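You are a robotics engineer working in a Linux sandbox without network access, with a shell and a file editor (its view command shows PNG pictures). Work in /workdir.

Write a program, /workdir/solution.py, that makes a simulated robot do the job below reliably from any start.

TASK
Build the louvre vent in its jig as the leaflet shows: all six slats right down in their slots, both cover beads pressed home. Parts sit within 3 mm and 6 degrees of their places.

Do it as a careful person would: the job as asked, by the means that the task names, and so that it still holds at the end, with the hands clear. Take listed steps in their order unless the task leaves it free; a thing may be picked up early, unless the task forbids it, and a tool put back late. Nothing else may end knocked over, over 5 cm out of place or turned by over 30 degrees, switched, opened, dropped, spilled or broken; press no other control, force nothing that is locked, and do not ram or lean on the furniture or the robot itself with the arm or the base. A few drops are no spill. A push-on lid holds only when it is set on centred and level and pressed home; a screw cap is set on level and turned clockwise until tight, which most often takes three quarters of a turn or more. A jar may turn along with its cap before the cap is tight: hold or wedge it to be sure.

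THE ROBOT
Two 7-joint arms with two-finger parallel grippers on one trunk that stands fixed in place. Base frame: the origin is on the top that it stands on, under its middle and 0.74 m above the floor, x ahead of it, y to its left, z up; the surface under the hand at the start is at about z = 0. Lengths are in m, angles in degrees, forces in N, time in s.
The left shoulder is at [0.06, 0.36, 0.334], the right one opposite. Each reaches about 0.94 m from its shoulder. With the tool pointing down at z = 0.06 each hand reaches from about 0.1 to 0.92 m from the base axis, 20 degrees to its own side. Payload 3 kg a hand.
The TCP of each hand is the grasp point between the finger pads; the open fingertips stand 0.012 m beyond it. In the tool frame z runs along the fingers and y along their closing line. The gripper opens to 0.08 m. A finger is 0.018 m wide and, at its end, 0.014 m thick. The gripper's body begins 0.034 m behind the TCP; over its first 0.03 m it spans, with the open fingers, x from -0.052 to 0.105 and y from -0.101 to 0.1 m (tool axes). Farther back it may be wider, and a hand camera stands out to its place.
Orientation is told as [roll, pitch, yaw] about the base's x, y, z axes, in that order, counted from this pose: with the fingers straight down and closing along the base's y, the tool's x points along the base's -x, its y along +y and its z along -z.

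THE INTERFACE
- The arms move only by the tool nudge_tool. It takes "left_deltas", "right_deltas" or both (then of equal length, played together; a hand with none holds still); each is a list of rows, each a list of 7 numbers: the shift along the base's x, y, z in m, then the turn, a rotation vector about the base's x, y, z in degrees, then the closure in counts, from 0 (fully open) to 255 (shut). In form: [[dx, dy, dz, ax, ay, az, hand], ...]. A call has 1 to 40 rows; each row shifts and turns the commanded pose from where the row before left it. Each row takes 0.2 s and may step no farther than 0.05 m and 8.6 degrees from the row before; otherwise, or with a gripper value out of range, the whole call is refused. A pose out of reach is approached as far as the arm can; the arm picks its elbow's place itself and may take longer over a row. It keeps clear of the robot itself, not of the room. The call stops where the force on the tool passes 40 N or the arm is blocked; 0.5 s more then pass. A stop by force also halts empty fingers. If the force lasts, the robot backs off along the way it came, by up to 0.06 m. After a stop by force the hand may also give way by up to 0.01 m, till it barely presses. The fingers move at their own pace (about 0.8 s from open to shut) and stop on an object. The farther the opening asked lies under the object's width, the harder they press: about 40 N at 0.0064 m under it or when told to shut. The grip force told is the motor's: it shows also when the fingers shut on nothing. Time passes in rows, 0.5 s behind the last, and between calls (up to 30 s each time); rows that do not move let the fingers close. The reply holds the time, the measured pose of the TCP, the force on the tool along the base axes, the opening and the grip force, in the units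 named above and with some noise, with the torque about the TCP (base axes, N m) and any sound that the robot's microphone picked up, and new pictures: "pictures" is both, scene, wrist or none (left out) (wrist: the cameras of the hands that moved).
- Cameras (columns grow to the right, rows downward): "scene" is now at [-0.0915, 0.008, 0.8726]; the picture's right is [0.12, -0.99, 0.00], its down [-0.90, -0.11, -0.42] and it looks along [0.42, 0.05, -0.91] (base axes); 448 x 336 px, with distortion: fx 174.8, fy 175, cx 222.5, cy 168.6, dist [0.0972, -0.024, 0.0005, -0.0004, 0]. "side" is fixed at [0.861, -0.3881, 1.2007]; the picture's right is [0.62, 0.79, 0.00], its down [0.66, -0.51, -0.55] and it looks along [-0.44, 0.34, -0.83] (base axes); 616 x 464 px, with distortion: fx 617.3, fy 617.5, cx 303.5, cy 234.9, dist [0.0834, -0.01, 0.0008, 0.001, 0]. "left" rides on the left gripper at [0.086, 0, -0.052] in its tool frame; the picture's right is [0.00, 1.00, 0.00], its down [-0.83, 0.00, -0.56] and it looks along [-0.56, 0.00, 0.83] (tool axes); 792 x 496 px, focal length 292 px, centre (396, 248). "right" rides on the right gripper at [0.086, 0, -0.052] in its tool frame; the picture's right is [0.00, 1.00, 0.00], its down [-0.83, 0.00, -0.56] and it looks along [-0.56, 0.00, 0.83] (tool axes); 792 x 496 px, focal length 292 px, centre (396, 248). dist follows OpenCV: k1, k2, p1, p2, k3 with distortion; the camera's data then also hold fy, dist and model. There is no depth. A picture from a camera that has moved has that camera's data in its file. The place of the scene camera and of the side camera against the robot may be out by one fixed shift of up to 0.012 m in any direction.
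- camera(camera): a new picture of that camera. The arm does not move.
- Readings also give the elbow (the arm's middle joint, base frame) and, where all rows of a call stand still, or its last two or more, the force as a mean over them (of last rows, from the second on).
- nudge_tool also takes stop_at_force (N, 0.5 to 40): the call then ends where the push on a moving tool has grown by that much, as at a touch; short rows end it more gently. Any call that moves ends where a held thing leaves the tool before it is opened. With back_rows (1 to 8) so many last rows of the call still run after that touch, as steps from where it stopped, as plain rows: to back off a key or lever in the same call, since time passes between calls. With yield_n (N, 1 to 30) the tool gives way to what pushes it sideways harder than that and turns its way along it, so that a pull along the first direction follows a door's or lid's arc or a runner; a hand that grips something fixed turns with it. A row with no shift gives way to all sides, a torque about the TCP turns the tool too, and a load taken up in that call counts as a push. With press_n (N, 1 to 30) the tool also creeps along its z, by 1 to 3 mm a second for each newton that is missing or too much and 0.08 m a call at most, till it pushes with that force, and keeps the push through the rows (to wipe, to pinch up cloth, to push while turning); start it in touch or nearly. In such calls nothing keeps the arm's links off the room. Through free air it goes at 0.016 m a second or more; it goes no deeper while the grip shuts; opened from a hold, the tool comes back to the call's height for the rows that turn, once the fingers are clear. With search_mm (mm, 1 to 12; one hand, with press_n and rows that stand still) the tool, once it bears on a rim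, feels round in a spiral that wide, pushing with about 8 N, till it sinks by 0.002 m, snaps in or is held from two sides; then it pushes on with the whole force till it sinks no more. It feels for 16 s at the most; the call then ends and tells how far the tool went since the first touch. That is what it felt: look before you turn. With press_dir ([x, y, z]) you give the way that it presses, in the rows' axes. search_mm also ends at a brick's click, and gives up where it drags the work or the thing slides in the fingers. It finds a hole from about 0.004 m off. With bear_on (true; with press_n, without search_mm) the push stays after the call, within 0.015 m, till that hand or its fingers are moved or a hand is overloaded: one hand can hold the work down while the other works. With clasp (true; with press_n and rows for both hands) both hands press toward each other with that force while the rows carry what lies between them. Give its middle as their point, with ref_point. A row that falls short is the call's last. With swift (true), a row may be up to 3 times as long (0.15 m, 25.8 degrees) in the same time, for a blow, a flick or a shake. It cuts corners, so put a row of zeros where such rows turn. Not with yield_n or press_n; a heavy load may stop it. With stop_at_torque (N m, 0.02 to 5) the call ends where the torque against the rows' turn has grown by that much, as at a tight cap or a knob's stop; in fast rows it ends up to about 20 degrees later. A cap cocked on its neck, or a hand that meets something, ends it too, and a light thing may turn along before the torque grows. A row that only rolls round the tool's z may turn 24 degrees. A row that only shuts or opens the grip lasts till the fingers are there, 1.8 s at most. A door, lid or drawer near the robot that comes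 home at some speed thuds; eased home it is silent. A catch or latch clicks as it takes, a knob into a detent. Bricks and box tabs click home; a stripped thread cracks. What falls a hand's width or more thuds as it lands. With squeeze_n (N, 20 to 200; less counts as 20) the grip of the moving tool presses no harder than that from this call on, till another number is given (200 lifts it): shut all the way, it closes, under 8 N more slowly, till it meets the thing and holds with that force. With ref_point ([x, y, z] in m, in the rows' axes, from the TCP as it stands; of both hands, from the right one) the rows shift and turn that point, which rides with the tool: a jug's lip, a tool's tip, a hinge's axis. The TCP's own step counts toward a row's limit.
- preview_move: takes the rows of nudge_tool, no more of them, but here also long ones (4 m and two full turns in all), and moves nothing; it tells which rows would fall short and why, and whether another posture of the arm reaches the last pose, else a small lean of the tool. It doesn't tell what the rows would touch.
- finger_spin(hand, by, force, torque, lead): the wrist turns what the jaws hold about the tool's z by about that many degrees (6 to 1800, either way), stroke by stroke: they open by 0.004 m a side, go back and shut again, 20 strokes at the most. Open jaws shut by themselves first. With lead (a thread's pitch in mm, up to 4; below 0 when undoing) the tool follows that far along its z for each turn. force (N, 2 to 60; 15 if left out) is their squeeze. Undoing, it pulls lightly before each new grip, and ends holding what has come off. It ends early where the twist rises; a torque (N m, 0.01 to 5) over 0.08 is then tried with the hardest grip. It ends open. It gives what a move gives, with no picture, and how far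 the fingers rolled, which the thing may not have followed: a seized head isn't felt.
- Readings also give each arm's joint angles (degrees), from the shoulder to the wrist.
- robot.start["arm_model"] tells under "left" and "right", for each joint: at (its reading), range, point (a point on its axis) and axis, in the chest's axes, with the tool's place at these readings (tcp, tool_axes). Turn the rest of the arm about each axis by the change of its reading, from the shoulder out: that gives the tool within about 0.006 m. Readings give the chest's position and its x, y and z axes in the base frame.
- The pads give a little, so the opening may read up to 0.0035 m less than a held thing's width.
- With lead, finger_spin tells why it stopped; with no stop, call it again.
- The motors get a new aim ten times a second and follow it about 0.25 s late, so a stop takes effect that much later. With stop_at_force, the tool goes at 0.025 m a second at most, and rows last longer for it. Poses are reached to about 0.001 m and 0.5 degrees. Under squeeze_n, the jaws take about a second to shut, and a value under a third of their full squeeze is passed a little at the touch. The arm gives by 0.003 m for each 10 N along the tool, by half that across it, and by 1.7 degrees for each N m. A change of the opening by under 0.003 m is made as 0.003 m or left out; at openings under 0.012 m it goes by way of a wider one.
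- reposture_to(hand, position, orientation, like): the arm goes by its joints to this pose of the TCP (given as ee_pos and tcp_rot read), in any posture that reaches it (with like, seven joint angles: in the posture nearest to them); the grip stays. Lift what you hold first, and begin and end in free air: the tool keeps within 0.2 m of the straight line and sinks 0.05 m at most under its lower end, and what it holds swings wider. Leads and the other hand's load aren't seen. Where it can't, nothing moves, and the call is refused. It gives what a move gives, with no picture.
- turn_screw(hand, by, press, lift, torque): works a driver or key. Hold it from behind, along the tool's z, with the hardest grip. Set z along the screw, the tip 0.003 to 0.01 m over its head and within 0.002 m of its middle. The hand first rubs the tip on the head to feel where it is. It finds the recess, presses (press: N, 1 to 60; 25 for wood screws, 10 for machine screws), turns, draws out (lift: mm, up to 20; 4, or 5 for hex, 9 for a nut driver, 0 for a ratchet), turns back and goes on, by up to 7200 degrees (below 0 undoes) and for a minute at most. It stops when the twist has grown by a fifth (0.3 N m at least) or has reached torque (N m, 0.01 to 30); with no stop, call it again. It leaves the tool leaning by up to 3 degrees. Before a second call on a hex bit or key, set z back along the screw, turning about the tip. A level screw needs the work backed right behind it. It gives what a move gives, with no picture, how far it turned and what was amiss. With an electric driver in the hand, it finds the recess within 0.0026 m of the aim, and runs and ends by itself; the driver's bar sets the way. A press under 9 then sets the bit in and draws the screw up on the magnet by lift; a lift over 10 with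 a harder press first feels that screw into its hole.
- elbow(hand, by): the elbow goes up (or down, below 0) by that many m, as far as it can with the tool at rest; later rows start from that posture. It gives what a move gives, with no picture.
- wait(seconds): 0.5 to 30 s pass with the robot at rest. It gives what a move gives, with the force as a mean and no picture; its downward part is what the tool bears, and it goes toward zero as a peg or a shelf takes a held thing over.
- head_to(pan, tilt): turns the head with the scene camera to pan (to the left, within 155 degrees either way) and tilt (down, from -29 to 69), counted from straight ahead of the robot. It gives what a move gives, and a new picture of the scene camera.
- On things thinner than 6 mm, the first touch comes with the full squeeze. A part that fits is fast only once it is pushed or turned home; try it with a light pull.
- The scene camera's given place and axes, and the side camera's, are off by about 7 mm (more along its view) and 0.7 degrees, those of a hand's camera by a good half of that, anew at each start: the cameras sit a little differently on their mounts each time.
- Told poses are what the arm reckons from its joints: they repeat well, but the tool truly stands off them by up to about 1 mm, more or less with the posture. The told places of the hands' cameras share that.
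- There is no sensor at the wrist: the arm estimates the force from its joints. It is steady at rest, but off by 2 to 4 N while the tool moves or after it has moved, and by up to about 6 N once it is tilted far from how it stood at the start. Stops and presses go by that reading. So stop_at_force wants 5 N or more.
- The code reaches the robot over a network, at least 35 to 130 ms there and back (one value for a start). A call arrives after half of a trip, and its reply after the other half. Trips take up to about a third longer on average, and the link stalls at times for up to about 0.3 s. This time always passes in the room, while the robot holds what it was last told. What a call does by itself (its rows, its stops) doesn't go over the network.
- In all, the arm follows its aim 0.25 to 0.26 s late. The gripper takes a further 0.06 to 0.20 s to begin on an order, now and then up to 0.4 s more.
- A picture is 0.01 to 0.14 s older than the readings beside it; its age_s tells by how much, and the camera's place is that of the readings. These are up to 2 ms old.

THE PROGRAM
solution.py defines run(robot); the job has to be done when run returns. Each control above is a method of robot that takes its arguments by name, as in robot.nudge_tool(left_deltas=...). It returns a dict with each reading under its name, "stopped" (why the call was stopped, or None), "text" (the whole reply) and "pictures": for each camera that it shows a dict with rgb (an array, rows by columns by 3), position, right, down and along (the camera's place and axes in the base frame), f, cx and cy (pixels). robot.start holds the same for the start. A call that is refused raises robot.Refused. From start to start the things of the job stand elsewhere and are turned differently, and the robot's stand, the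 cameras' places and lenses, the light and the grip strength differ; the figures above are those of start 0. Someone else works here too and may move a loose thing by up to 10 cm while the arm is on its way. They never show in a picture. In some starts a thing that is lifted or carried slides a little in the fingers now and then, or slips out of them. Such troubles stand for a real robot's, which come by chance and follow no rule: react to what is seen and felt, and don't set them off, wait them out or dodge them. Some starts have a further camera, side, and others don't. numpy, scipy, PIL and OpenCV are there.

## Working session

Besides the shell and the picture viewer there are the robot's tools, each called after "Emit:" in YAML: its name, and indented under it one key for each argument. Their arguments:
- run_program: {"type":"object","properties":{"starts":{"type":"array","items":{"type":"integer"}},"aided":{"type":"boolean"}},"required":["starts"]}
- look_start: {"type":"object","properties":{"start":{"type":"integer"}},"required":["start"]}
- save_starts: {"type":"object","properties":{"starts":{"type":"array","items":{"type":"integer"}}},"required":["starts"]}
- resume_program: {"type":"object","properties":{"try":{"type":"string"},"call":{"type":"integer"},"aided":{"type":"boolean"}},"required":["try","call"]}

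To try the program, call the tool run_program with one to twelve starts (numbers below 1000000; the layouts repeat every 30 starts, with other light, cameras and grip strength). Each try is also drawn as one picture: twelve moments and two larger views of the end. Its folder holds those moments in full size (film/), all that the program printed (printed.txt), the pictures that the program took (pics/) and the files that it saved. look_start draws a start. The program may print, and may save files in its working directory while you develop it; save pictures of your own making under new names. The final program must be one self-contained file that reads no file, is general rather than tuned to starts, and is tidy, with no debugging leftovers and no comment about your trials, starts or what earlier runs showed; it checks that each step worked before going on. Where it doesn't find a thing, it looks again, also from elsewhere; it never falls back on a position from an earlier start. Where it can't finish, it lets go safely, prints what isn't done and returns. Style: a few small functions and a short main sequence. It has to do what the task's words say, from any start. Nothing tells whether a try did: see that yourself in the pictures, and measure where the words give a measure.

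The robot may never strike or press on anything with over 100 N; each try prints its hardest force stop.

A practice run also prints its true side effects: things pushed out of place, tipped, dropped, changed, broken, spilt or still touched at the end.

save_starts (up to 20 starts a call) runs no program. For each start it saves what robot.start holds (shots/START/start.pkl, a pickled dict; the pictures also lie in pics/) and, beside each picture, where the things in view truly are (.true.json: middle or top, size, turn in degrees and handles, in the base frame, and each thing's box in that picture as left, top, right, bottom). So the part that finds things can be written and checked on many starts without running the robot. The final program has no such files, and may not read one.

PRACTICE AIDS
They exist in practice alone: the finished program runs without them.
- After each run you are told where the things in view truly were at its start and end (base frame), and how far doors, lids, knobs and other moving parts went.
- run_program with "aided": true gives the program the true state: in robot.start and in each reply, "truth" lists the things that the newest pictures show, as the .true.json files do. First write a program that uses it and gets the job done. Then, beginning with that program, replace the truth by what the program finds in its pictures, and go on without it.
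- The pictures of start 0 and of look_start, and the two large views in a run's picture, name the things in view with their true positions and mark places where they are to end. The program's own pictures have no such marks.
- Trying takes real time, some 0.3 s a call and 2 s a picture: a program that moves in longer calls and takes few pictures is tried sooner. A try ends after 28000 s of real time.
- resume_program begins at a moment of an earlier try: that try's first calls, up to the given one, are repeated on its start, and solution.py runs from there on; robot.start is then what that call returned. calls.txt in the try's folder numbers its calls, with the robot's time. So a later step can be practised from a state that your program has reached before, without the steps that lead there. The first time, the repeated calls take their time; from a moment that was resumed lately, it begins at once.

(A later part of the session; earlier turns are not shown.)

```bash
cd /workdir/dev; cat devtail.py; cat mk.sh; cat show.py; cat tv.py; cat t2.py; cat t3.py
```

```text
# ---- dev instrumentation ----
import sys as _sys, time as _time, re as _re, pickle as _pickle, traceback as _tb
np.set_printoptions(suppress=True, linewidth=220, precision=2)
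_LOG = open('log.txt', 'w'); _N = [0]; _T = [None]; _FITS = []
def _log(*a): __builtins_print(*a, file=_LOG); _LOG.flush()
__builtins_print = print
def print(*a):
    __builtins_print('c%d' % _N[0], *a); _log('##', *a)
class _Rob:
    def __init__(s, r): s.r = r; s.start = r.start; s.Refused = r.Refused
    def __getattr__(s, name):
        def call(**kw):
            o = getattr(s.r, name)(**kw); _N[0] += 1
            side = 'left' if 'left_deltas' in kw or kw.get('hand') == 'left' else 'right'
            rows = kw.get(side + '_deltas', [[0] * 7])
            extra = [l for l in o['text'].split('\n') if l.startswith('heard') or 'went since' in l or 'short' in l]
            st = _re.sub(r'the force on the tool changed by as much.*', 'TOUCH', o['stopped'] or '')[:110]
            _log(_N[0], side[0], name[:5], 't%.0f' % o['time_s'], 'n%d g%d' % (len(rows), rows[-1][6]), ','.join(k[:5] for k in kw if 'deltas' not in k), (np.array(o[side + '_ee_pos']) * 1000).round(1), o[side + '_tcp_rot'],
                 'F', o[side + '_ft_force'], 'op%.1f' % (o[side + '_opening'] * 1000), np.round(o[side + '_joint angles']).astype(int), st, *extra)
            if o.get('truth'): _T[0] = o['truth']
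            for p in o.get('pictures', {}).values(): p['call'] = _N[0]
            return o
        return call
_vi = View.__init__
def _vinit(s, picture, mount): _vi(s, picture, mount); s.call = picture.get('call')
View.__init__ = _vinit
_fit = fit
def fit(views, shape, guess, slack, *a, **k):
    m0 = views[0].mount.copy()
    p, sup = _fit(views, shape, guess, slack, *a, **k)
    name = getattr(shape, 'name', 'frame'); tr = ''
    c = [t for t in _T[0] or [] if t['name'] in ('louvre ' + name, 'cover ' + name)]
    if c:
        t = min(c, key=lambda t: np.linalg.norm(t['centre'] - p[:3, 3])); q = apply(p, (0, 0, dict(frame=-.018, slat=0, bead=-.0045)[name]))
        tr = 'ERR %s true yaw %s tilt %s' % (((q - t['centre']) * 1000).round(1), t['yaw'], t['tilt'])
    _log('   fit', name, [v.call for v in views], 'sup %.2f' % sup, 'moved', offset(guess, p), 'at', (p[:3, 3] * 1000).round(1), Rotation.from_matrix(p[:3, :3]).as_euler('xyz', degrees=True).round(1), tr, ('mount %s' % views[0].mount) if k.get('calibrate') else '')
    _FITS.append(dict(calls=[v.call for v in views], name=name, guess=guess.copy(), slack=slack, a=a, k=k, mount=m0, pose=p.copy(), sup=sup))
    return p, sup
_search = search
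def search(view, *a, **k):
    r = _search(view, *a, **k); _log('   search', view.call, [(p[:2, 3] * 1000).round().tolist() for p in r]); return r
_run = run
def run(robot):
    try: _run(_Rob(robot))
    except Exception: _log(_tb.format_exc()); raise
    finally: _pickle.dump(_FITS, open('fits.pkl', 'wb'))
#!/bin/bash
cd /workdir; cat dev/src/main.py dev/devtail.py > solution.py; python3 -c "import ast;ast.parse(open('solution.py').read())"
"""show.py RUN ncols scale call... : pictures with the fits made on them"""
from tv import *
import pickle,main as V
run=sys.argv[1]; n=int(sys.argv[2]); sc=float(sys.argv[3]); cp=callpics(run); F=pickle.load(open(f'/workdir/runs/{run}/fits.pkl','rb')); ims=[]
for c in map(int,sys.argv[4:]):
    pic=load(cp[c]); fs=[f for f in F if c in f['calls']]
    best={}
    for f in fs:
        if f['name'] not in best or f['sup']>=best[f['name']]['sup']-(1 if f['name']=='frame' else 0): best[f['name']]=f
    m=fs[-1]['mount'] if fs else np.zeros(6)
    im=draw(V,pic,V.View(pic,m),[(getattr(V,k.upper()),f['pose']) for k,f in best.items()])
    im=cv2.resize(im,None,fx=sc,fy=sc,interpolation=cv2.INTER_AREA if sc<1 else cv2.INTER_CUBIC); cv2.putText(im,str(c),(5,20),0,0.6,(255,255,0),2); ims.append(im)
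while len(ims)%n: ims.append(ims[0]*0)
save('/workdir/dev/t.png',np.vstack([np.hstack(ims[i:i+n]) for i in range(0,len(ims),n)]))
import sys,glob,os,json,time; sys.path.insert(0,'/workdir/dev/src'); sys.path.insert(0,'/workdir/dev')
import numpy as np,cv2
np.set_printoptions(suppress=True,linewidth=200,precision=2)
from v import load,save
def draw(V,pic,view,items,scale=1):
    im=cv2.resize(pic['rgb'],None,fx=scale,fy=scale,interpolation=cv2.INTER_CUBIC)
    for shape,body in items:
        p,n,at,ok=V.find_edges(view,shape,body,2); uv=view.project(body,p)
        for q,a,o in zip(uv,at,ok):
            cv2.circle(im,tuple((((q+.5)*scale-.5)*16).round().astype(int)),14,(0,255,0) if o and np.linalg.norm(q-a)<1 else (255,0,0),-1,cv2.LINE_AA,4)
    return im
FXY={2:None}
def layout(d):
    t=json.load(open(f'/workdir/shots/{d%30}/pics/000_scene.true.json')); t=t if isinstance(t,list) else t['things']
    b=[x['centre'] for x in t if x['name']=='cover bead']; return b[0][0],round((b[0][1]+b[1][1])/2,3)
def pics(run,side): return [f[:-4] for f in sorted(glob.glob(f'/workdir/runs/{run}/pics/*_{side}.png'))]
def callpics(run):
    """call number -> picture path, from the dev log"""
    calls=[int(l.split()[0]) for l in open(f'/workdir/runs/{run}/log.txt') if l[0].isdigit() and 'pictu' in l]
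    fs=[f[:-4] for f in sorted(glob.glob(f'/workdir/runs/{run}/pics/*.png')) if not os.path.basename(f).startswith('000')]
    if len(calls)!=len(fs): print('picture count differs',len(calls),len(fs))
    return dict(zip(calls,fs))
from tv import *
import main_s as V
V.LG=float(sys.argv[1])
def S(view,half,around,rad,yaws,n,true):
    V.SC.clear(); r=V.search(view,half,around,rad,yaws,n)
    return ' '.join('%s:%s'%(sc,V.offset(true,p)[[0,1]].round().astype(int).tolist()) for sc,p in zip(V.SC,r))
for s in (2,3,7,13,14,28):
    fx,fy=layout(s); true=V.pose((fx,fy,.056))
    for side,sg,i in (('right',-1,5),('left',1,5)):
        P=[load(p) for p in pics(f'009_start{s}',side)[1:7]]; W=[V.View(p,np.zeros(6)) for p in P]
        print(s,side[0],'F',S(W[0],V.FRAME.half,V.pose((.35,0,.056)),0.3,range(-90,90,3),2,true),'| B',S(W[0],V.BEAD.half,V.pose((fx,fy+sg*.33,.042)),0.18,range(-90,90,2),2,true),'| S',S(W[4],V.SLAT.half,V.pose((fx,fy+sg*.25,.061)),0.12,range(-9,10,3),5,true))
cp=callpics('013_start105'); true=V.pose((.31,.02,.056))
for c in (19,34): print(S(V.View(load(cp[c]),np.zeros(6)),V.SLAT.half,V.pose((.31,.27,.061)),0.12,range(-9,10,3),5,true))
from tv import *
import main_s as V
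V.LG=150
cp=callpics('013_start105'); ims=[]
for c in (19,34):
    pic=load(cp[c]); v=V.View(pic,np.zeros(6)); r=V.search(v,V.SLAT.half,V.pose((.31,.27,.061)),0.12,range(-9,10,3),5)
    im=cv2.applyColorMap(np.clip(v.tint*700+60,0,255).astype(np.uint8),cv2.COLORMAP_VIRIDIS)[...,::-1].copy()
    for p in r: cv2.polylines(im,[v.project(p,np.array([[1,1,0],[1,-1,0],[-1,-1,0],[-1,1,0]])*V.SLAT.half).round().astype(np.int32)],True,(255,0,0))
    ims.append(np.hstack([pic['rgb'],im]))
save('t.png',ims[0]); print(V.SC)
```

```bash
cd /workdir; cut -c1-230 runs/013_start105/log.txt | sed -n 1,90p
```

```text
1 l nudge t1 n1 g0  [462.4 238.7 347.1] [-0.1, 0.0, 0.0] F [0.0, 0.0, 0.0] op79.9 [  5 -23  11 140   5  63  13] 
2 l nudge t3 n6 g0  [419.5 440.7 340.1] [-0.2, 16.9, 0.0] F [-2.0, 0.8, 0.2] op79.9 [ -6 -21  -5 137  -5  81  -9] 
3 r nudge t4 n1 g0  [ 482.2 -225.4  330.6] [0.1, -0.1, 0.0] F [1.4, -0.7, -0.2] op79.9 [  3 -18  14 138   5  60  14] 
4 r nudge t6 n6 g0  [ 420.  -440.5  339.5] [0.2, 17.1, -0.1] F [1.1, -0.2, -0.9] op79.9 [ -8 -21  -3 137  -4  81  -9] 
5 r nudge t9 n14 g0 pictu [413.1   0.2 357.5] [-0.1, 19.8, 0.0] F [0.1, 0.1, 0.4] op79.9 [ 14   1  27 112  13  83  38] 
   search 5 [[311.0, 21.0], [339.0, -7.0]]
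6 r nudge t11 n5 g0 pictu [373.9  20.6 277.6] [-0.2, 20.0, -0.1] F [0.1, -0.2, 0.3] op79.9 [ 17   2  29 122  14  70  40] 
   search 6 [[310.0, 22.0]]
   fit frame [6] sup 0.95 moved [ 0.28 -1.    2.98 -0.1  -0.11 -0.06] at [310.3  21.   59. ] [-0.1 -0.1 -0.1] ERR [0.3 1.  3. ] true yaw -90.0 tilt 0 
   fit frame [6] sup 0.84 moved [-0.28  1.07  3.01  0.04  0.11 -0.09] at [310.3  20.9  59. ] [  0.    0.1 179.9] ERR [0.3 0.9 3. ] true yaw -90.0 tilt 0 
   fit frame [6] sup 0.95 moved [-0.2   0.55  0.05 -0.01 -0.01  0.  ] at [310.1  21.6  56. ] [-0.  -0.  -0.1] ERR [0.1 1.6 0. ] true yaw -90.0 tilt 0 mount [-0.14 -0.14  3.    0.15  0.13  0.03]
7 r nudge t13 n6 g0 pictu [373.2 -98.8 197.8] [-0.1, 20.1, 0.0] F [1.3, 0.8, 0.7] op79.9 [ 12  -3  24 142  15  59  26] 
   fit frame [6, 7] sup 0.98 moved [ 0.03  0.13  0.07  0.   -0.02  0.41] at [310.1  21.7  56.1] [ 0.  -0.   0.4] ERR [0.1 1.7 0.1] true yaw -90.0 tilt 0 mount [-0.18 -0.14  3.16  0.15  0.26 -0.37]
8 r nudge t15 n6 g0 pictu [364.6  54.3 197.5] [0.0, 20.3, 30.2] F [0.9, -1.2, -0.9] op79.9 [ 22  17  31 118  -1  66  23] 
   fit frame [6, 7, 8] sup 0.96 moved [ 0.22  0.14  0.07 -0.01 -0.02 -0.01] at [310.3  21.8  56.1] [-0.  -0.   0.3] ERR [0.3 1.8 0.1] true yaw -90.0 tilt 0 mount [ 0.19  0.22  3.06  0.17  0.21 -0.4 ]
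9 r nudge t18 n10 g0 pictu [309.9  84.8 177.5] [0.1, 19.8, 90.7] F [-0.1, -0.5, -0.4] op79.9 [ 28  19  37 120 -22  65 -13] 
   fit frame [6, 7, 8, 9] sup 0.97 moved [ 0.3  -0.73 -0.02  0.06 -0.07 -0.14] at [310.6  21.1  56. ] [ 0.1 -0.1  0.2] ERR [ 0.7  1.1 -0. ] true yaw -90.0 tilt 0 mount [-0.76 -0.18  3.05  0.06  0.22 -0.26]
10 r nudge t21 n14 g0 pictu [373.9 -36.8 163.6] [29.5, 17.5, 9.7] F [0.4, 1.9, 0.1] op79.9 [  5   4  32 144  48  45  -7] 
   fit frame [6, 7, 8, 9, 10] sup 0.97 moved [ 0.16 -0.23  0.46  0.09 -0.14 -0.17] at [310.8  20.9  56.5] [ 0.1 -0.1  0. ] ERR [0.8 0.9 0.5] true yaw -90.0 tilt 0 mount [-1.09 -0.48  2.51 -0.01  0.2  -0.11]
11 r nudge t23 n5 g0  [372.8 -37.2 330.2] [29.4, 17.4, 9.8] F [0.4, 1.7, -0.1] op79.9 [  1 -18  31 137  45  71   4] 
12 r nudge t26 n11 g0  [ 420.6 -439.2  339.9] [0.2, 17.4, 0.0] F [0.6, -0.3, 2.4] op79.9 [-22 -21  10 137   0  81 -13] 
13 l nudge t29 n14 g0 pictu [413.7  -0.4 357.7] [0.4, 20.3, -0.1] F [-1.9, 1.3, 0.5] op79.9 [ 16   1  25 112  12  83  38] 
   search 13 [[307.0, 21.0], [331.0, -6.0]]
14 l nudge t31 n5 g0 pictu [369.6  20.8 277.8] [-0.1, 19.8, -0.2] F [0.1, 0.2, -0.2] op79.9 [ 17  -4  25 129  16  70  34] 
   search 14 [[306.0, 22.0]]
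   fit frame [14] sup 0.95 moved [-1.82 -0.54 -1.73 -0.1   0.08  0.45] at [304.2  21.5  54.3] [-0.1  0.1  0.5] ERR [-5.8  1.4 -1.7] true yaw -90.0 tilt 0 
   fit frame [14] sup 0.84 moved [ 1.82  0.62 -1.74  0.03 -0.07  0.45] at [304.2  21.4  54.3] [   0.    -0.1 -179.6] ERR [-5.8  1.4 -1.7] true yaw -90.0 tilt 0 
   fit frame [14] sup 0.95 moved [ 0.27  0.58 -0.03 -0.01  0.01  0.  ] at [304.4  22.   56. ] [-0.   0.   0.5] ERR [-5.6  2.  -0. ] true yaw -90.0 tilt 0 mount [-0.15  0.04 -1.74 -0.12  0.13  0.03]
15 l nudge t33 n6 g0 pictu [366.5 142.5 197.8] [0.2, 20.0, 0.9] F [-1.3, 1.8, 0.0] op79.9 [ 12  -8  19 147  15  59  22] 
   fit frame [14, 15] sup 0.97 moved [ 1.2   0.52 -0.06 -0.02 -0.01 -0.45] at [305.6  22.6  55.9] [-0. -0.  0.] ERR [-4.4  2.6 -0.1] true yaw -90.0 tilt 0 mount [-0.    0.98 -1.31 -0.15  0.09  0.49]
16 l nudge t35 n6 g0 pictu [359.8  -9.  197.7] [-0.2, 19.9, -30.2] F [-2.0, 0.8, -0.3] op79.9 [ 21  10  28 126   2  64  18] 
   fit frame [14, 15, 16] sup 0.95 moved [ 3.46 -2.63 -0.12 -0.01 -0.03  0.01] at [309.1  19.9  55.9] [-0. -0.  0.] ERR [-0.9 -0.1 -0.1] true yaw -90.0 tilt 0 mount [-2.89  4.37 -0.61 -0.15  0.13  0.52]
17 l nudge t38 n10 g0 pictu [309.5 -43.1 177.7] [-0.1, 20.2, -90.1] F [-3.2, 1.4, 0.6] op79.9 [ 27  12  35 128 -18  62 -16] 
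   fit frame [14, 15, 16, 17] sup 0.96 moved [ 0.38 -0.04 -0.05 -0.03 -0.02  0.  ] at [309.5  19.9  56. ] [-0. -0.  0.] ERR [-0.5 -0.1 -0. ] true yaw -90.0 tilt 0 mount [-2.85  4.85 -0.65 -0.14  0.13  0.52]
18 l nudge t42 n14 g0 pictu [373.  -37.7 163.7] [29.5, 17.4, 9.8] F [-3.1, 2.0, 1.3] op79.9 [ 34  27  19 107  -7  82  63] 
   fit frame [14, 15, 16, 17, 18] sup 0.96 moved [-0.07 -0.13  0.12 -0.    0.03 -0.06] at [309.4  19.8  56.1] [-0.  0. -0.] ERR [-0.6 -0.2  0.1] true yaw -90.0 tilt 0 mount [-2.93  5.23 -0.65 -0.06  0.1   0.58]
19 l nudge t44 n10 g0 pictu [373.5 269.6 182.4] [0.1, 20.2, 0.0] F [-1.1, 1.2, -0.3] op79.9 [ 11 -12   3 155   6  58  10] 
   search 19 [[311.0, 217.0], [311.0, 313.0], [205.0, 370.0], [359.0, 380.0]]
20 l nudge t46 n4 g0 pictu [373.7 216.9 133. ] [-0.3, 19.8, -0.2] F [-0.8, 0.5, -0.1] op79.9 [ 15  -2   7 154  10  48  13] 
   search 20 [[310.0, 214.0]]
   fit slat [20] sup 1.00 moved [ 0.36  1.13  0.33 -0.01  0.    0.01] at [309.9 214.9  43.5] [-0.  0. -0.] ERR [-0.1 -0.1  0.5] true yaw -90.0 tilt 0 
21 l nudge t47 n4 g172  [309.8 214.8 106.3] [0.0, 17.0, 0.0] F [-1.7, 0.6, 0.2] op25.5 [ 18  -7  10 166  15  37  15] 
22 l nudge t50 n10 g172 stop_ [309.9 215.   66.5] [0.0, 17.0, 0.0] F [-0.5, 0.6, 1.2] op25.5 [ 18   2  10 165  16  29  13] 
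23 l nudge t51 n1 g255  [309.9 215.   66.5] [0.0, 17.0, 0.0] F [-0.6, 0.8, 1.1] op5.1 [ 18   2  10 165  16  29  13] 
24 l nudge t53 n7 g255  [309.1 215.  126.6] [0.0, 17.1, 0.0] F [-1.8, 0.0, 0.4] op5.1 [ 18 -12  10 166  15  42  15] 
25 l nudge t55 n7 g255 pictu [323.9  47.7 110.3] [32.2, 14.5, 8.6] F [-2.3, 2.2, 2.0] op5.1 [ 30  20  22 129 -12  68  65] 
   fit frame [25] sup 0.99 moved [0.46 0.08 0.02 0.   0.   0.04] at [309.9  19.8  56.1] [ 0.  0. -0.] ERR [-0.1 -0.2  0.1] true yaw -90.0 tilt 0 
   fit slat [25] sup 0.78 moved [0.33 0.12 0.14 0.   0.02 0.01] at [324.3  59.6  90.8] [31.1  0.  -0.3] ERR [ 0.3 -0.4  0.8] true yaw -90.0 tilt 30 
26 l nudge t56 n2 g255  [309.5  47.5  98.9] [32.2, 14.5, 9.1] F [-1.9, 2.1, 0.0] op5.1 [ 30  20  22 131 -12  66  67] 
27 l nudge t60 n17 g255 stop_ [309.3  59.3  87.1] [32.1, 14.5, 9.0] F [-3.2, 0.3, -0.1] op5.1 [ 30  20  22 132 -12  64  66] 
28 l nudge t62 n1 g190  [309.3  59.3  87.1] [32.1, 14.5, 9.0] F [-3.2, 1.8, 1.2] op20.1 [ 30  20  22 132 -12  64  66] 
29 l nudge t63 n2 g190  [309.3  59.3  87.1] [32.1, 14.5, 9.0] F [-3.2, 1.7, 1.1] op20.1 [ 30  20  22 132 -12  64  66] 
30 l nudge t64 n1 g255  [309.3  59.3  87.1] [32.1, 14.5, 9.0] F [-3.2, 1.8, 1.1] op0.0 [ 30  20  22 132 -12  64  66] 
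31 l nudge t65 n4 g255  [309.5  59.7 116.7] [32.1, 14.5, 9.0] F [-2.5, 2.7, 0.5] op0.0 [ 29  16  22 133 -10  68  65] 
32 l nudge t67 n6 g255 pictu [373.5  76.3 157.9] [0.3, 19.8, 0.0] F [-2.2, 1.7, -0.5] op0.0 [ 17   4  21 140  13  52  29] 
   fit frame [32] sup 0.97 moved [-0.32  0.55  0.08  0.    0.   -0.01] at [309.6  20.4  56.2] [ 0.  0. -0.] ERR [-0.5  0.4  0.2] true yaw -90.0 tilt 0 
   fit slat [32] sup 0.02 moved [ 0.    0.    0.48 -0.   -0.05  0.  ] at [309.6  93.6  39.8] [45.  -0.  -0.1] ERR [-0.4  7.6 -7.2] true yaw -90.0 tilt 44 
## fit_slat: the slat is not down in its slot
33 l nudge t68 n2 g255  [372.8  76.6 177.9] [0.3, 19.8, 0.0] F [-1.3, 1.2, -0.7] op0.0 [ 17   2  21 140  14  55  29] 
34 l nudge t70 n7 g255 pictu [373.3 270.4 182.9] [-0.1, 20.2, -0.1] F [-1.3, 1.5, -0.4] op0.0 [  5 -13   9 155   8  58   8] 
   search 34 [[311.0, 313.0], [311.0, 265.0], [205.0, 371.0], [411.0, 227.0]]
35 l nudge t72 n6 g255 pictu [472.6 219.7 132.9] [-0.2, 19.8, -5.7] F [-1.2, 1.0, 0.8] op0.0 [  7  11  10 136   3  53  10] 
   search 35 []
36 l nudge t74 n5 g255 pictu [374.7 265.7 133. ] [0.1, 20.2, -0.2] F [-1.1, -0.1, -1.3] op0.0 [  6  -4   9 156   8  48   9] 
   search 36 [[310.0, 264.0]]
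   fit slat [36] sup 1.00 moved [ 0.34  0.72  0.18 -0.    0.   -0.04] at [310.  265.1  43.4] [-0.  -0.  -0.1] ERR [-0.   0.1  0.4] true yaw -90.0 tilt 0 
37 l nudge t75 n4 g172  [309.7 265.  106.5] [0.0, 16.8, -0.2] F [-2.6, 1.1, -1.3] op25.8 [  9 -10  12 169  12  37   8] 
38 l nudge t78 n11 g172 stop_ [309.7 265.   66.6] [-0.1, 17.2, 0.1] F [-1.3, 1.9, -0.2] op25.8 [  8   0  12 168  12  28   8] 
39 l nudge t79 n1 g255  [309.7 265.   66.7] [-0.1, 17.2, 0.1] F [-1.2, 2.0, -0.1] op5.1 [  8   0  12 168  12  28   8] 
40 l nudge t81 n6 g255  [308.5 265.4 126.8] [-0.1, 17.2, 0.1] F [-0.1, 0.8, -0.5] op5.1 [  9 -15  11 169  13  43   9] 
41 l nudge t83 n8 g255 pictu [324.   48.1 110.2] [32.2, 14.5, 8.9] F [-3.6, 1.6, 1.4] op5.1 [ 24  20  28 129 -14  69  67] 
   fit frame [41] sup 0.96 moved [-0.1   0.19  0.07  0.    0.    0.04] at [309.4  20.6  56.3] [0. 0. 0.] ERR [-0.6  0.6  0.3] true yaw -90.0 tilt 0 
   fit slat [41] sup 0.66 moved [ 0.41  0.43  0.07 -0.    0.01  0.05] at [324.4  60.3  90.8] [31.1 -0.  -0. ] ERR [-0.6  0.3  0.8] true yaw -90.0 tilt 30 
42 l nudge t84 n2 g255  [309.2  48.   99.5] [32.2, 14.5, 8.9] F [-1.8, 1.9, 0.8] op5.1 [ 25  21  28 131 -14  67  68] 
43 l nudge t85 n1 g255  [309.2  48.1  98.2] [32.1, 14.5, 8.9] F [-2.3, 1.4, 0.3] op5.1 [ 25  21  28 131 -14  67  68] 
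44 l nudge t89 n16 g255 stop_ [309.5  56.7  89.9] [32.2, 14.6, 9.0] F [-2.1, 0.9, 1.4] op5.1 [ 24  21  27 132 -14  65  68] stopped in row 16 (left hand): TOUCH
45 l nudge t90 n1 g190  [309.5  56.7  89.8] [32.2, 14.6, 9.0] F [-2.2, 1.2, 0.8] op20.1 [ 24  21  27 132 -14  65  68] 
46 l nudge t91 n2 g190  [309.5  56.6  89.9] [32.2, 14.6, 9.0] F [-2.3, 1.2, 0.8] op20.1 [ 24  21  27 132 -14  65  68] 
47 l nudge t92 n1 g255  [309.5  56.7  89.9] [32.2, 14.6, 9.0] F [-2.2, 1.5, 1.0] op5.1 [ 24  21  27 132 -14  65  68] 
48 l nudge t94 n6 g255  [308.5  41.3 104.8] [32.2, 14.6, 9.0] F [-2.1, 1.3, -0.7] op5.1 [ 25  21  28 130 -13  68  68] 
49 l nudge t95 n3 g255 pictu [323.1  48.  110.9] [32.2, 14.6, 9.0] F [-2.9, 3.3, 1.3] op5.1 [ 24  20  27 129 -14  69  67] 
   fit frame [49] sup 0.98 moved [-0.15 -0.19  0.23  0.    0.    0.01] at [309.3  20.4  56.5] [0. 0. 0.] ERR [-0.7  0.4  0.5] true yaw -90.0 tilt 0 
   fit slat [49] sup 0.41 moved [-0.08  0.59 -0.    0.01 -0.    0.03] at [323.   60.4  91.5] [31.1  0.1  0.1] ERR [-1.   0.4  0.5] true yaw -90.0 tilt 31 
50 l nudge t96 n2 g255  [309.3  48.6  98.4] [32.1, 14.5, 8.9] F [-1.8, 0.5, 0.7] op5.1 [ 25  21  28 131 -14  67  68] 
51 l nudge t97 n1 g255  [309.3  47.5  99.5] [32.2, 14.6, 9.0] F [-2.2, 1.5, 0.4] op5.1 [ 25  21  28 130 -14  67  68] 
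52 l nudge t98 n1 g255  [309.4  47.6  98.2] [32.2, 14.6, 9.0] F [-0.8, 2.2, 0.4] op5.1 [ 25  21  28 130 -14  67  68] 
53 l nudge t102 n16 g255 stop_ [309.4  56.7  89.7] [32.2, 14.6, 9.0] F [-1.1, -0.1, 2.1] op5.1 [ 25  21  27 132 -14  65  68] stopped in row 16 (left hand): TOUCH
54 l nudge t103 n1 g190  [309.4  56.6  89.7] [32.2, 14.6, 9.0] F [-1.3, 0.1, 1.8] op20.1 [ 25  21  27 132 -14  65  68] 
55 l nudge t104 n2 g190  [309.4  56.6  89.7] [32.2, 14.6, 9.0] F [-1.4, 0.1, 1.8] op20.1 [ 25  21  27 132 -14  65  68] 
56 l nudge t105 n1 g255  [309.4  56.7  89.8] [32.2, 14.6, 9.0] F [-1.4, 0.6, 2.0] op5.1 [ 25  21  27 132 -14  65  68] 
```

View /workdir/start0/pics/000_side.png

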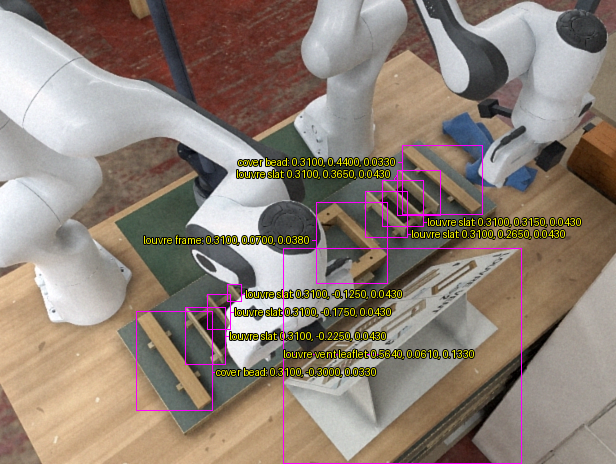

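View /workdir/dev/t.png

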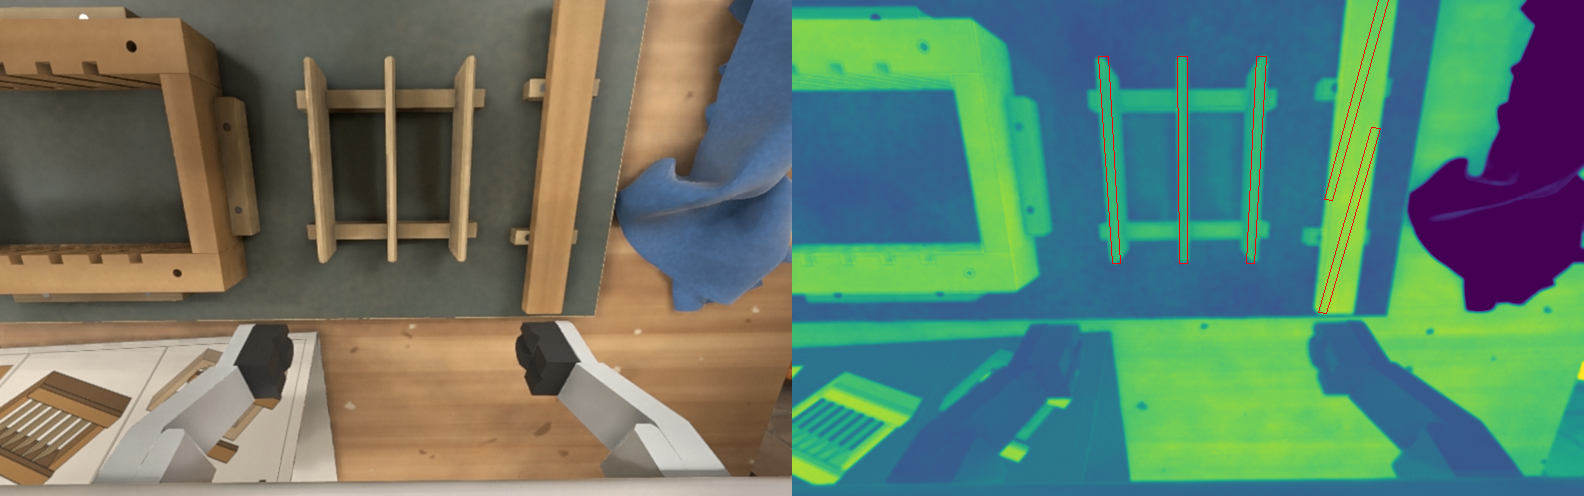

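View /workdir/dev/leaf.png

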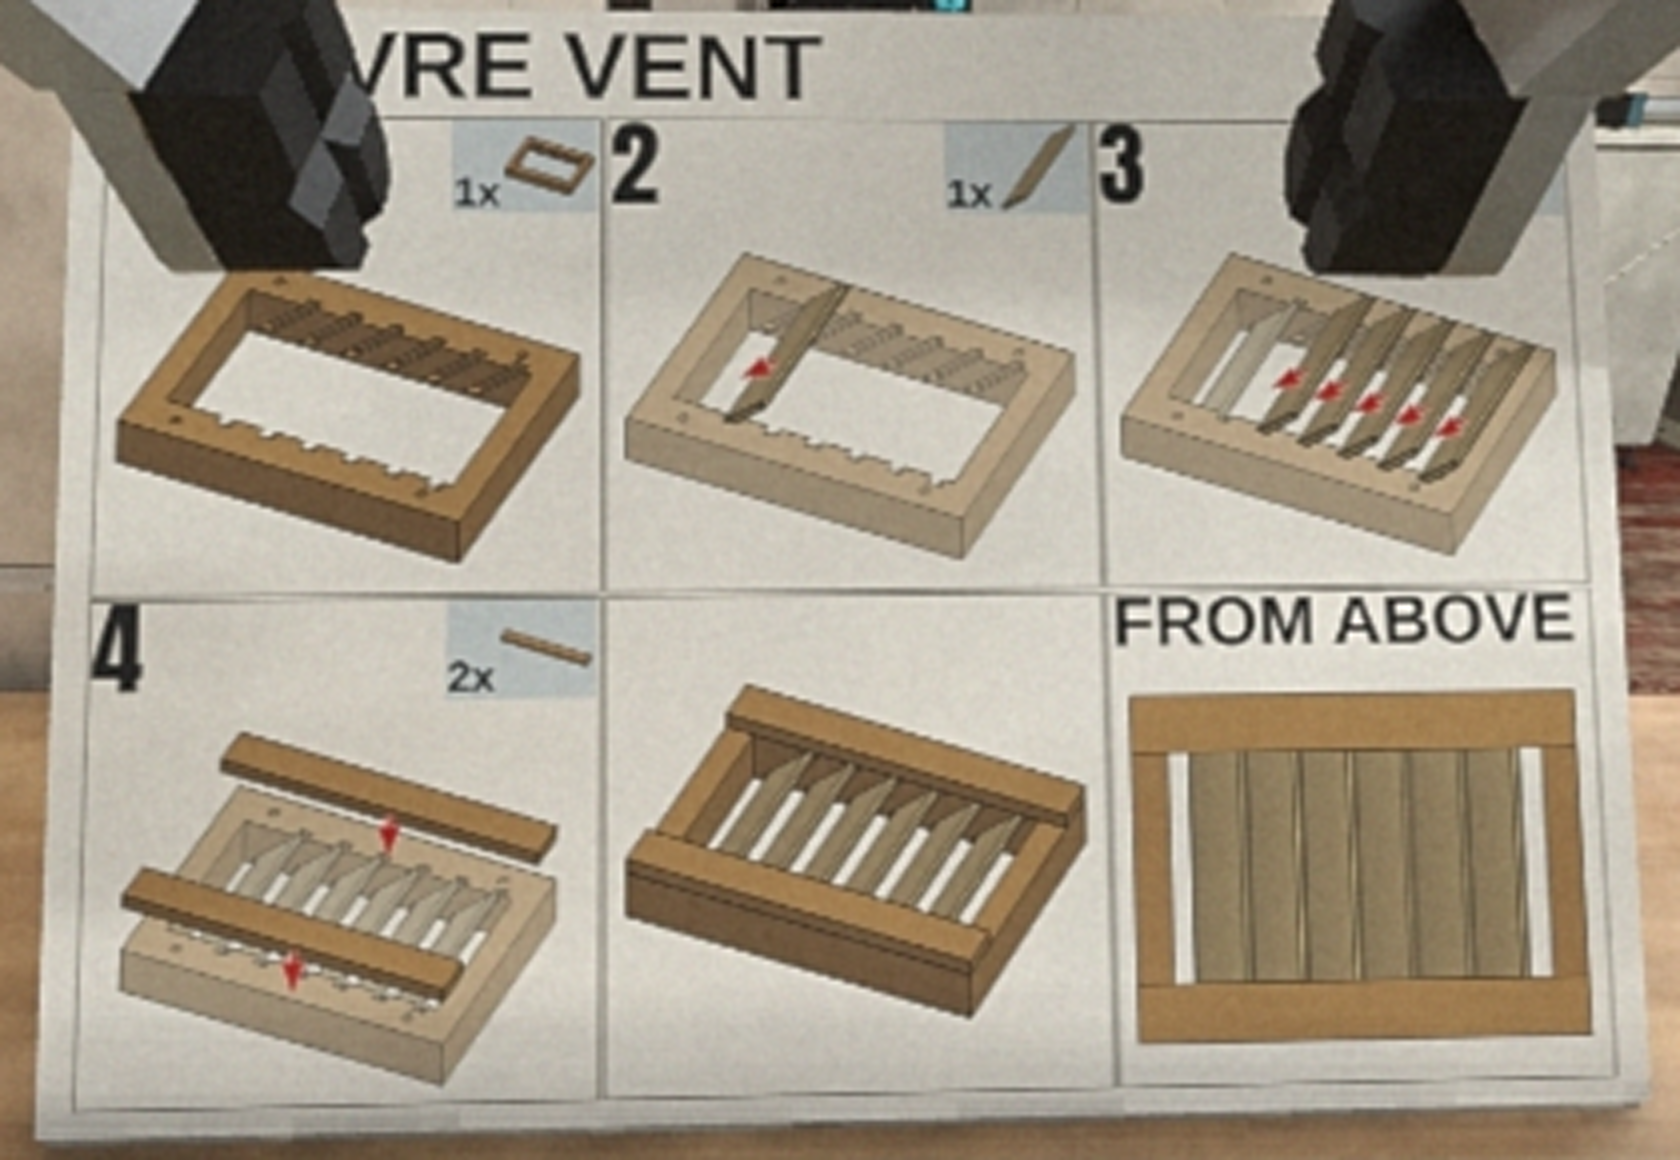

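```bash
cd /workdir/dev; python3 show.py 013_start105 2 1 25 32 41 49; cat ../runs/010_start105/printed.txt | head -30; ls ../runs/010_start105
```

```text
f 0.31 0.02
calls.txt
film
film.png
log.txt
pics
printed.txt
solution.py
```

View /workdir/dev/t.png

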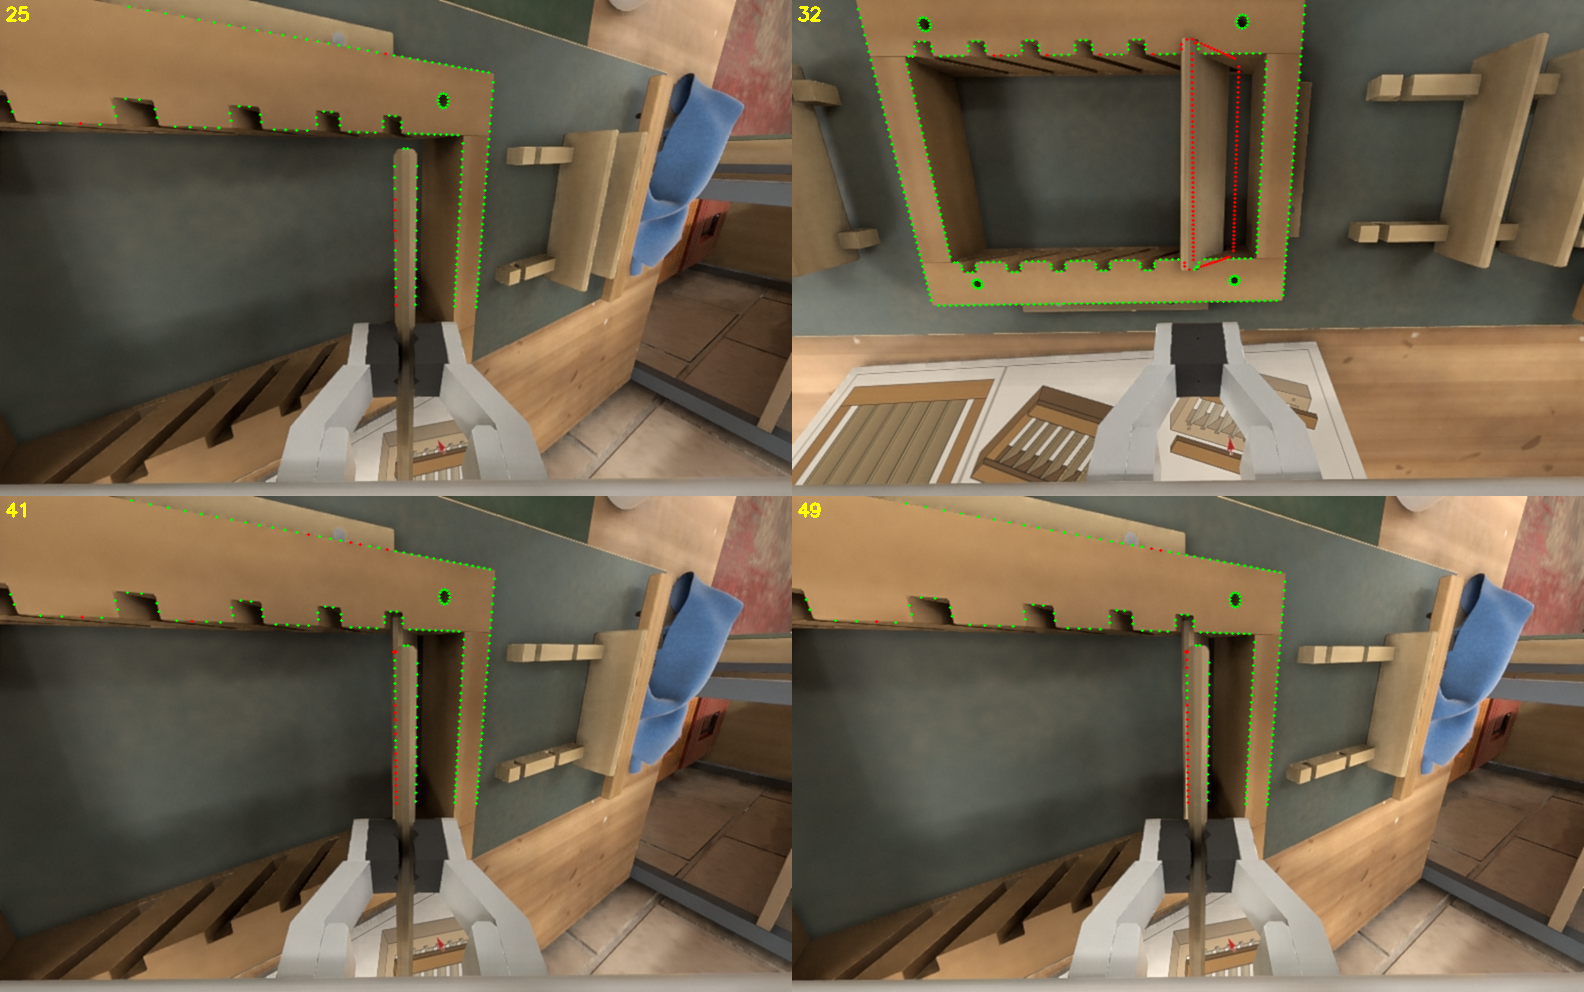

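```bash
cd /workdir; cat dev/stats_tail.py | head -80; sed -n 1,40p runs/010_start105/log.txt | cut -c1-260
```

```text
import io,contextlib
LOG=open('log.txt','w')
def say(*a): print(*a,file=sys.__stdout__ if False else OUT); print('##',*a,file=LOG)
import sys
def run(robot):
    global OUT
    OUT=sys.stdout
    with contextlib.redirect_stdout(LOG): run2(robot)
    LOG.flush()
def near(o,name,p):
    c=[t for t in o.get('truth',[]) if t['name']==name]
    return min(c,key=lambda t:np.linalg.norm(np.array(t['centre'])-p)) if c else None
def run2(robot):
    L=Arm(robot,'left'); R=Arm(robot,'right')
    b=[t['centre'] for t in robot.start['truth'] if t['name']=='cover bead']
    if len(b)<2: say('beads not seen'); return
    fx,fy=b[0][0],(b[0][1]+b[1][1])/2
    say('f',fx,round(fy,3))
    L.go([0.45,0.42,0.35]); R.go([0.45,-0.42,0.35])
    P=rpy(0,17,0)
    def park(A,sg):
        A.go([0.38,A.p[1],0.2]); A.go([0.42,sg*0.42,0.3],P)
    def lost(A,o,what,name,k):
        if A.last[A.side+'_opening']>0.002: return False
        p=A.p.copy()
        A.go(A.p+[0,0,0.08]); A.go([fx,p[1],0.25],P,grip=0); o=A.cam_at([fx,p[1],0.3],rpy(0,34,0)); t=near(o,name,p*[1,1,0]+[0,0,0.04])
        say('LOST',name,k,what,'at',p.round(3),'near',t['centre'],t['yaw'],t['tilt'],t['foot_top_z']); return True
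    for A,sg,ks in ((L,1,(0,1,2)),(R,-1,(3,4,5))):
        A.go([0.40,fy,0.33],P,grip=0)
        for j,k in enumerate(ks):
            sy=fy+sg*(0.195+0.05*j); th=31
            A.go([fx,sy,0.13],P,grip=180,hold=1)
            A.fine([fx,sy,0.066],P)
            o=A.go(A.p,grip=255,tag='grip')
            if lost(A,o,'grip','louvre slat',k): continue
            o=A.go([fx,sy,0.125],step=0.02,hold=2,tag='lifted')
            if lost(A,o,'lift','louvre slat',k): continue
            t=np.radians(th); u=np.array([0,np.sin(t),-np.cos(t)]); n=np.array([0,np.cos(t),np.sin(t)]); d=np.array([0,1,-1])/2**.5
            tip=np.array([fx,fy+0.0567-0.029*k+0.00467,0.056])
            l=0.0015+(0.0066-0.006*np.cos(np.radians(45-th)))/np.sin(np.radians(45-th))
            end=tip-0.003*n+l*u-0.043*u
            pre=end-0.016*d+np.array([0,1,1])/2**.5*0.0003
            r=rpy(th,0,0)*P
            o=A.go(pre+[0,0,0.03],r)
            if lost(A,o,'carry','louvre slat',k): continue
            o=A.fine(pre,r,pictures='wrist',tag='pre'); tr(o,near=tip,arm=A)
            if lost(A,o,'pre','louvre slat',k): continue
            t=near(o,'louvre slat',A.p); h=A.r.inv().apply(t['centre']-A.p)*1000-[6.7,0,-22.2]
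            if np.linalg.norm(h)>2.2: say('slid',k,h.round(1),t['yaw'],t['tilt'],t['foot_top_z'])
            if np.linalg.norm(A.p-pre)>0.004: say('SHORT',k); return
            o=A.go(end,r,step=0.001,stop_at_force=6,tag='in')
            if lost(A,o,'in','louvre slat',k): continue
            o=A.go(A.p,grip=190)
            o=A.go(A.p-0.03*u,step=0.01,hold=2,tag='off')
            A.go(A.p+[0,0,0.02])
        park(A,sg)
    for A,sg in ((L,1),(R,-1)):
        by=fy+sg*0.37; pit=rpy(0,25,0)
        A.go([0.36,by,0.2],pit,grip=80)
        A.go([fx-0.02,by,0.11],pit,hold=1)
        A.fine([fx-0.02,by,0.0457],pit)
        o=A.go(A.p,grip=255,tag='grip')
        if lost(A,o,'grip','cover bead',sg): park(A,sg); continue
        o=A.go([fx-0.02,by,0.11],step=0.02,hold=2,tag='lifted')
        if lost(A,o,'lift','cover bead',sg): park(A,sg); continue
        r=rpy(0,25,-sg*90); c=np.array([fx+sg*0.074,fy,0.056])
        end=c+[0,sg*0.02,0.0457-0.033]
        A.go([fx,fy+sg*0.1,0.13],pit)
        if lost(A,o,'carry','cover bead',sg): park(A,sg); continue
        A.go(end+[0,0,0.05],r)
        if lost(A,o,'turn','cover bead',sg): park(A,sg); continue
        o=A.fine(end+[0,0,0.016],r,pictures='wrist',tag='pre'); tr(o,'cover bead',near=c,arm=A)
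        if lost(A,o,'pre','cover bead',sg): park(A,sg); continue
        t=near(o,'cover bead',A.p); h=A.r.inv().apply(t['centre']-A.p)*1000-[23.5,0,-3.1]
        if np.linalg.norm(h)>2.2 or t['tilt']>0: say('slid bead',sg,h.round(1),t['yaw'],t['tilt'],t['foot_top_z'])
        if np.linalg.norm(A.p-end)>0.02: say('SHORT bead',sg); return
        o=A.go(end+[0,0,0.003],r,step=0.001,stop_at_force=12,tag='in')
        o=A.go(A.p,grip=100)
        o=A.go(A.p+[0,0,0.04],hold=2,tag='off')
        for dy in (0.07,-0.07):
## f 0.31 0.02
l  t 1.8 [0.45 0.42 0.35] err [-0.9  0.   0.3] [0. 0. 0.] F [-2.0, -0.6, -0.3] op 0.0799 0.1 [ -4 -28  -4 144  -2  64  -7]   
r  t 3.6 [ 0.45 -0.42  0.35] err [0.1 0.1 0.8] [ 0.2 -0.1  0.1] F [1.0, 0.2, 0.9] op 0.0799 0.1 [ -7 -28  -2 144  -1  64  -8]   
l  t 6.5 [0.4  0.02 0.33] err [ 0.2 -0.5  0.2] [ 0.3 -0.  -0.2] F [-1.4, 0.1, 0.2] op 0.0799 0.2 [ 15  -4  25 121  13  76  36]   
l  t 9.0 [0.31  0.215 0.13 ] err [-0.4 -0.1  0.2] [-0.3  0.1 -0.1] F [-1.7, 0.5, -0.7] op 0.0235 0.1 [ 11 -13  18 166  18  43  13]   
l  t 10.4 [0.31  0.215 0.066] err [ 0.3 -0.3 -0.3] [-0.3  0.1  0.4] F [-1.5, 0.8, 0.2] op 0.0235 0.1 [ 10   3  18 165  16  28  14]   
l  t 11.4 [0.31  0.215 0.066] err [ 0.1 -0.4 -0.2] [ 0.3  0.1 -0.2] F [-0.9, 0.6, 0.1] op 0.0235 0.0 [ 10   3  18 165  15  29  14]   
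l grip t 12.6 [0.3101 0.2146 0.0658] err [-0.4  0.3  1. ] [-0.  -0.3  0.1] F [-1.5, 0.9, 0.1] op 0.0051 30.4 [ 10   2  18 165  15  28  15]   
l lifted t 14.2 [0.31  0.215 0.125] err [-0.3 -0.1 -0.5] [0. 0. 0.] F [-1.5, 0.5, -1.3] op 0.0051 30.7 [ 11 -11  18 166  17  42  14]   
l  t 15.9 [0.31   0.048  0.1288] err [0.8 0.2 0. ] [ 0.1 -0.1 -0.1] F [-2.9, 2.7, 1.7] op 0.0051 30.9 [ 22  17  30 130 -12  70  67]   
l  t 16.9 [0.31   0.048  0.0988] err [0.3 0.  0.2] [-0.1 -0.  -0. ] F [-2.7, 1.3, 0.7] op 0.0051 30.6 [ 23  21  29 130 -14  67  69]   
l pre t 17.9 [0.31   0.048  0.0988] err [-0.5  0.   0. ] [-0.1 -0.  -0. ] F [-2.6, 2.0, 1.3] op 0.0051 31.0 [ 23  21  29 131 -14  67  69]   
   TRUE [0.31, 0.06, 0.078] -90.0 30 [0.06, 0.097] ('in hand', array([  7.5,  -0.4, -22.8]))
l in t 21.8 [0.31   0.0591 0.0873] err [-0.6 -0.3  0.6] [ 0.2  0.  -0. ] F [-2.5, -1.3, 0.4] op 0.0051 31.2 [ 23  22  28 132 -15  65  69]   
l  t 23.2 [0.3094 0.0588 0.0879] err [0. 0. 0.] [0. 0. 0.] F [-2.8, 0.5, 0.9] op 0.0201 0.0 [ 23  22  28 132 -15  65  69]   
l off t 24.8 [0.3094 0.0433 0.1136] err [ 0.3  0.2 -0.3] [0. 0. 0.] F [-1.9, 1.5, 0.1] op 0.0201 0.0 [ 24  20  30 130 -13  69  68]   
l  t 25.6 [0.3097 0.0435 0.1333] err [-0.9 -0.4  0.7] [-0.1 -0.   0. ] F [-2.5, 1.3, -0.5] op 0.0201 0.0 [ 23  17  30 130 -12  71  67]   
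l  t 27.8 [0.31  0.265 0.13 ] err [ 0.2  0.3 -0.6] [ 0.2  0.1 -0.2] F [-2.3, 0.1, -0.4] op 0.0231 0.1 [  7 -15  13 169  13  43   8]   
l  t 29.2 [0.31  0.265 0.066] err [ 1.5 -0.1 -0.1] [-0.3  0.3 -0.1] F [-2.5, 0.9, 0.5] op 0.0231 0.2 [  7   1  13 168  12  28   8]   
l  t 30.2 [0.31  0.265 0.066] err [-0.8 -0.3 -0.3] [ 0.3 -0.2  0.4] F [-2.4, 1.9, 0.1] op 0.0231 0.1 [  7   0  13 168  12  28   9]   
l grip t 31.4 [0.3092 0.2647 0.0657] err [0.1 0.  0. ] [0. 0. 0.] F [-2.4, 1.9, 0.2] op 0.0051 30.7 [  7   0  13 168  12  28   9]   
l lifted t 33.1 [0.31  0.265 0.125] err [-0.4  0.3  0.6] [0. 0. 0.] F [-1.2, 1.1, -0.7] op 0.0051 31.2 [  7 -15  13 169  13  42   9]   
l  t 35.1 [0.31   0.019  0.1288] err [ 0.1 -0.2  0.3] [-0.  -0.  -0.1] F [-3.1, 2.4, 1.1] op 0.0051 30.7 [ 23  21  32 126 -13  72  70]   
l  t 36.1 [0.31   0.019  0.0988] err [ 0.5  0.3 -0.9] [ 0.2  0.  -0.2] F [-3.1, 1.4, 1.2] op 0.0051 31.4 [ 24  25  31 125 -15  69  71]   
l pre t 37.1 [0.31   0.019  0.0988] err [0.3 0.2 0.5] [ 0.1 -0.1 -0.2] F [-2.9, 3.0, 0.6] op 0.0051 30.9 [ 24  25  31 126 -15  69  71]   
   TRUE [0.311, 0.031, 0.08] -90.0 31 [0.061, 0.098] ('in hand', array([  7.2,   0.1, -21.4]))
l in t 41.2 [0.31   0.0301 0.0873] err [-0.3 -0.8  0.4] [-0.2 -0.1  0.1] F [-2.9, 1.2, 0.9] op 0.0051 31.0 [ 24  25  30 127 -16  67  71]   
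l  t 42.2 [0.3097 0.0293 0.0877] err [ 0.1  0.  -0.1] [-0.1  0.5  0.1] F [-2.0, 1.6, 0.4] op 0.0201 0.1 [ 23  25  30 127 -16  67  71]   
l off t 43.8 [0.3098 0.0138 0.1133] err [ 0.4 -0.3 -0.1] [0. 0. 0.] F [-3.2, 3.1, 1.3] op 0.0201 0.1 [ 24  24  32 125 -14  71  70]   
l  t 44.6 [0.3102 0.0135 0.1332] err [0.1 0.3 0.2] [-0.1 -0.1 -0.1] F [-2.0, 1.3, -0.9] op 0.0201 0.1 [ 23  21  32 125 -12  73  69]   
l  t 47.0 [0.31  0.315 0.13 ] err [-0.6  0.3  0.3] [-0.1 -0.   0.4] F [-0.6, -0.4, 1.4] op 0.0231 0.0 [  1 -18   9 171   8  44   3]   
l  t 48.5 [0.31  0.315 0.066] err [ 0.  -0.2 -0.3] [-0.  -0.  -0.1] F [-1.1, 0.2, 0.8] op 0.0231 0.1 [  0  -1  10 170   6  28   4]   
l  t 49.5 [0.31  0.315 0.066] err [-0.1 -0.3 -0.1] [-0.  -0.  -0.1] F [-1.2, 0.2, 0.7] op 0.0231 0.0 [  0  -1  10 170   6  28   4]   
l grip t 50.7 [0.3099 0.3147 0.0659] err [1.  0.2 0. ] [0. 0. 0.] F [-1.3, 0.4, 0.0] op 0.0051 31.2 [  0  -1  10 170   6  28   4]   
l lifted t 52.3 [0.31  0.315 0.125] err [-0.6 -0.1  0.6] [0. 0. 0.] F [-0.8, 1.3, 1.9] op 0.0051 30.9 [  1 -17   9 171   8  42   3]   
l  t 54.8 [ 0.31   -0.01    0.1288] err [ 0.4  0.6 -0.2] [ 0.2  0.  -0. ] F [-3.1, 2.5, 0.4] op 0.0051 31.5 [ 24  25  33 120 -14  75  72]   
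l  t 55.8 [ 0.31   -0.01    0.0988] err [ 0.  -0.3  0.2] [ 0.1 -0.  -0.1] F [-2.5, 2.8, -0.1] op 0.0051 30.7 [ 26  29  32 120 -16  72  74]   
l pre t 56.8 [ 0.31   -0.01    0.0988] err [ 0.  -0.4  0. ] [ 0.1 -0.   0. ] F [-2.6, 2.7, -0.1] op 0.0051 30.7 [ 26  29  32 120 -16  72  74]   
   TRUE [0.309, 0.002, 0.079] -90.0 31 [0.06, 0.098] ('in hand', array([  5.9,   0.4, -22.6]))
l in t 60.8 [0.31   0.0011 0.0873] err [ 0.4  0.2 -0.7] [ 0.1 -0.   0. ] F [-2.0, 0.9, 1.0] op 0.0051 31.1 [ 25  29  31 122 -17  70  73]   
```

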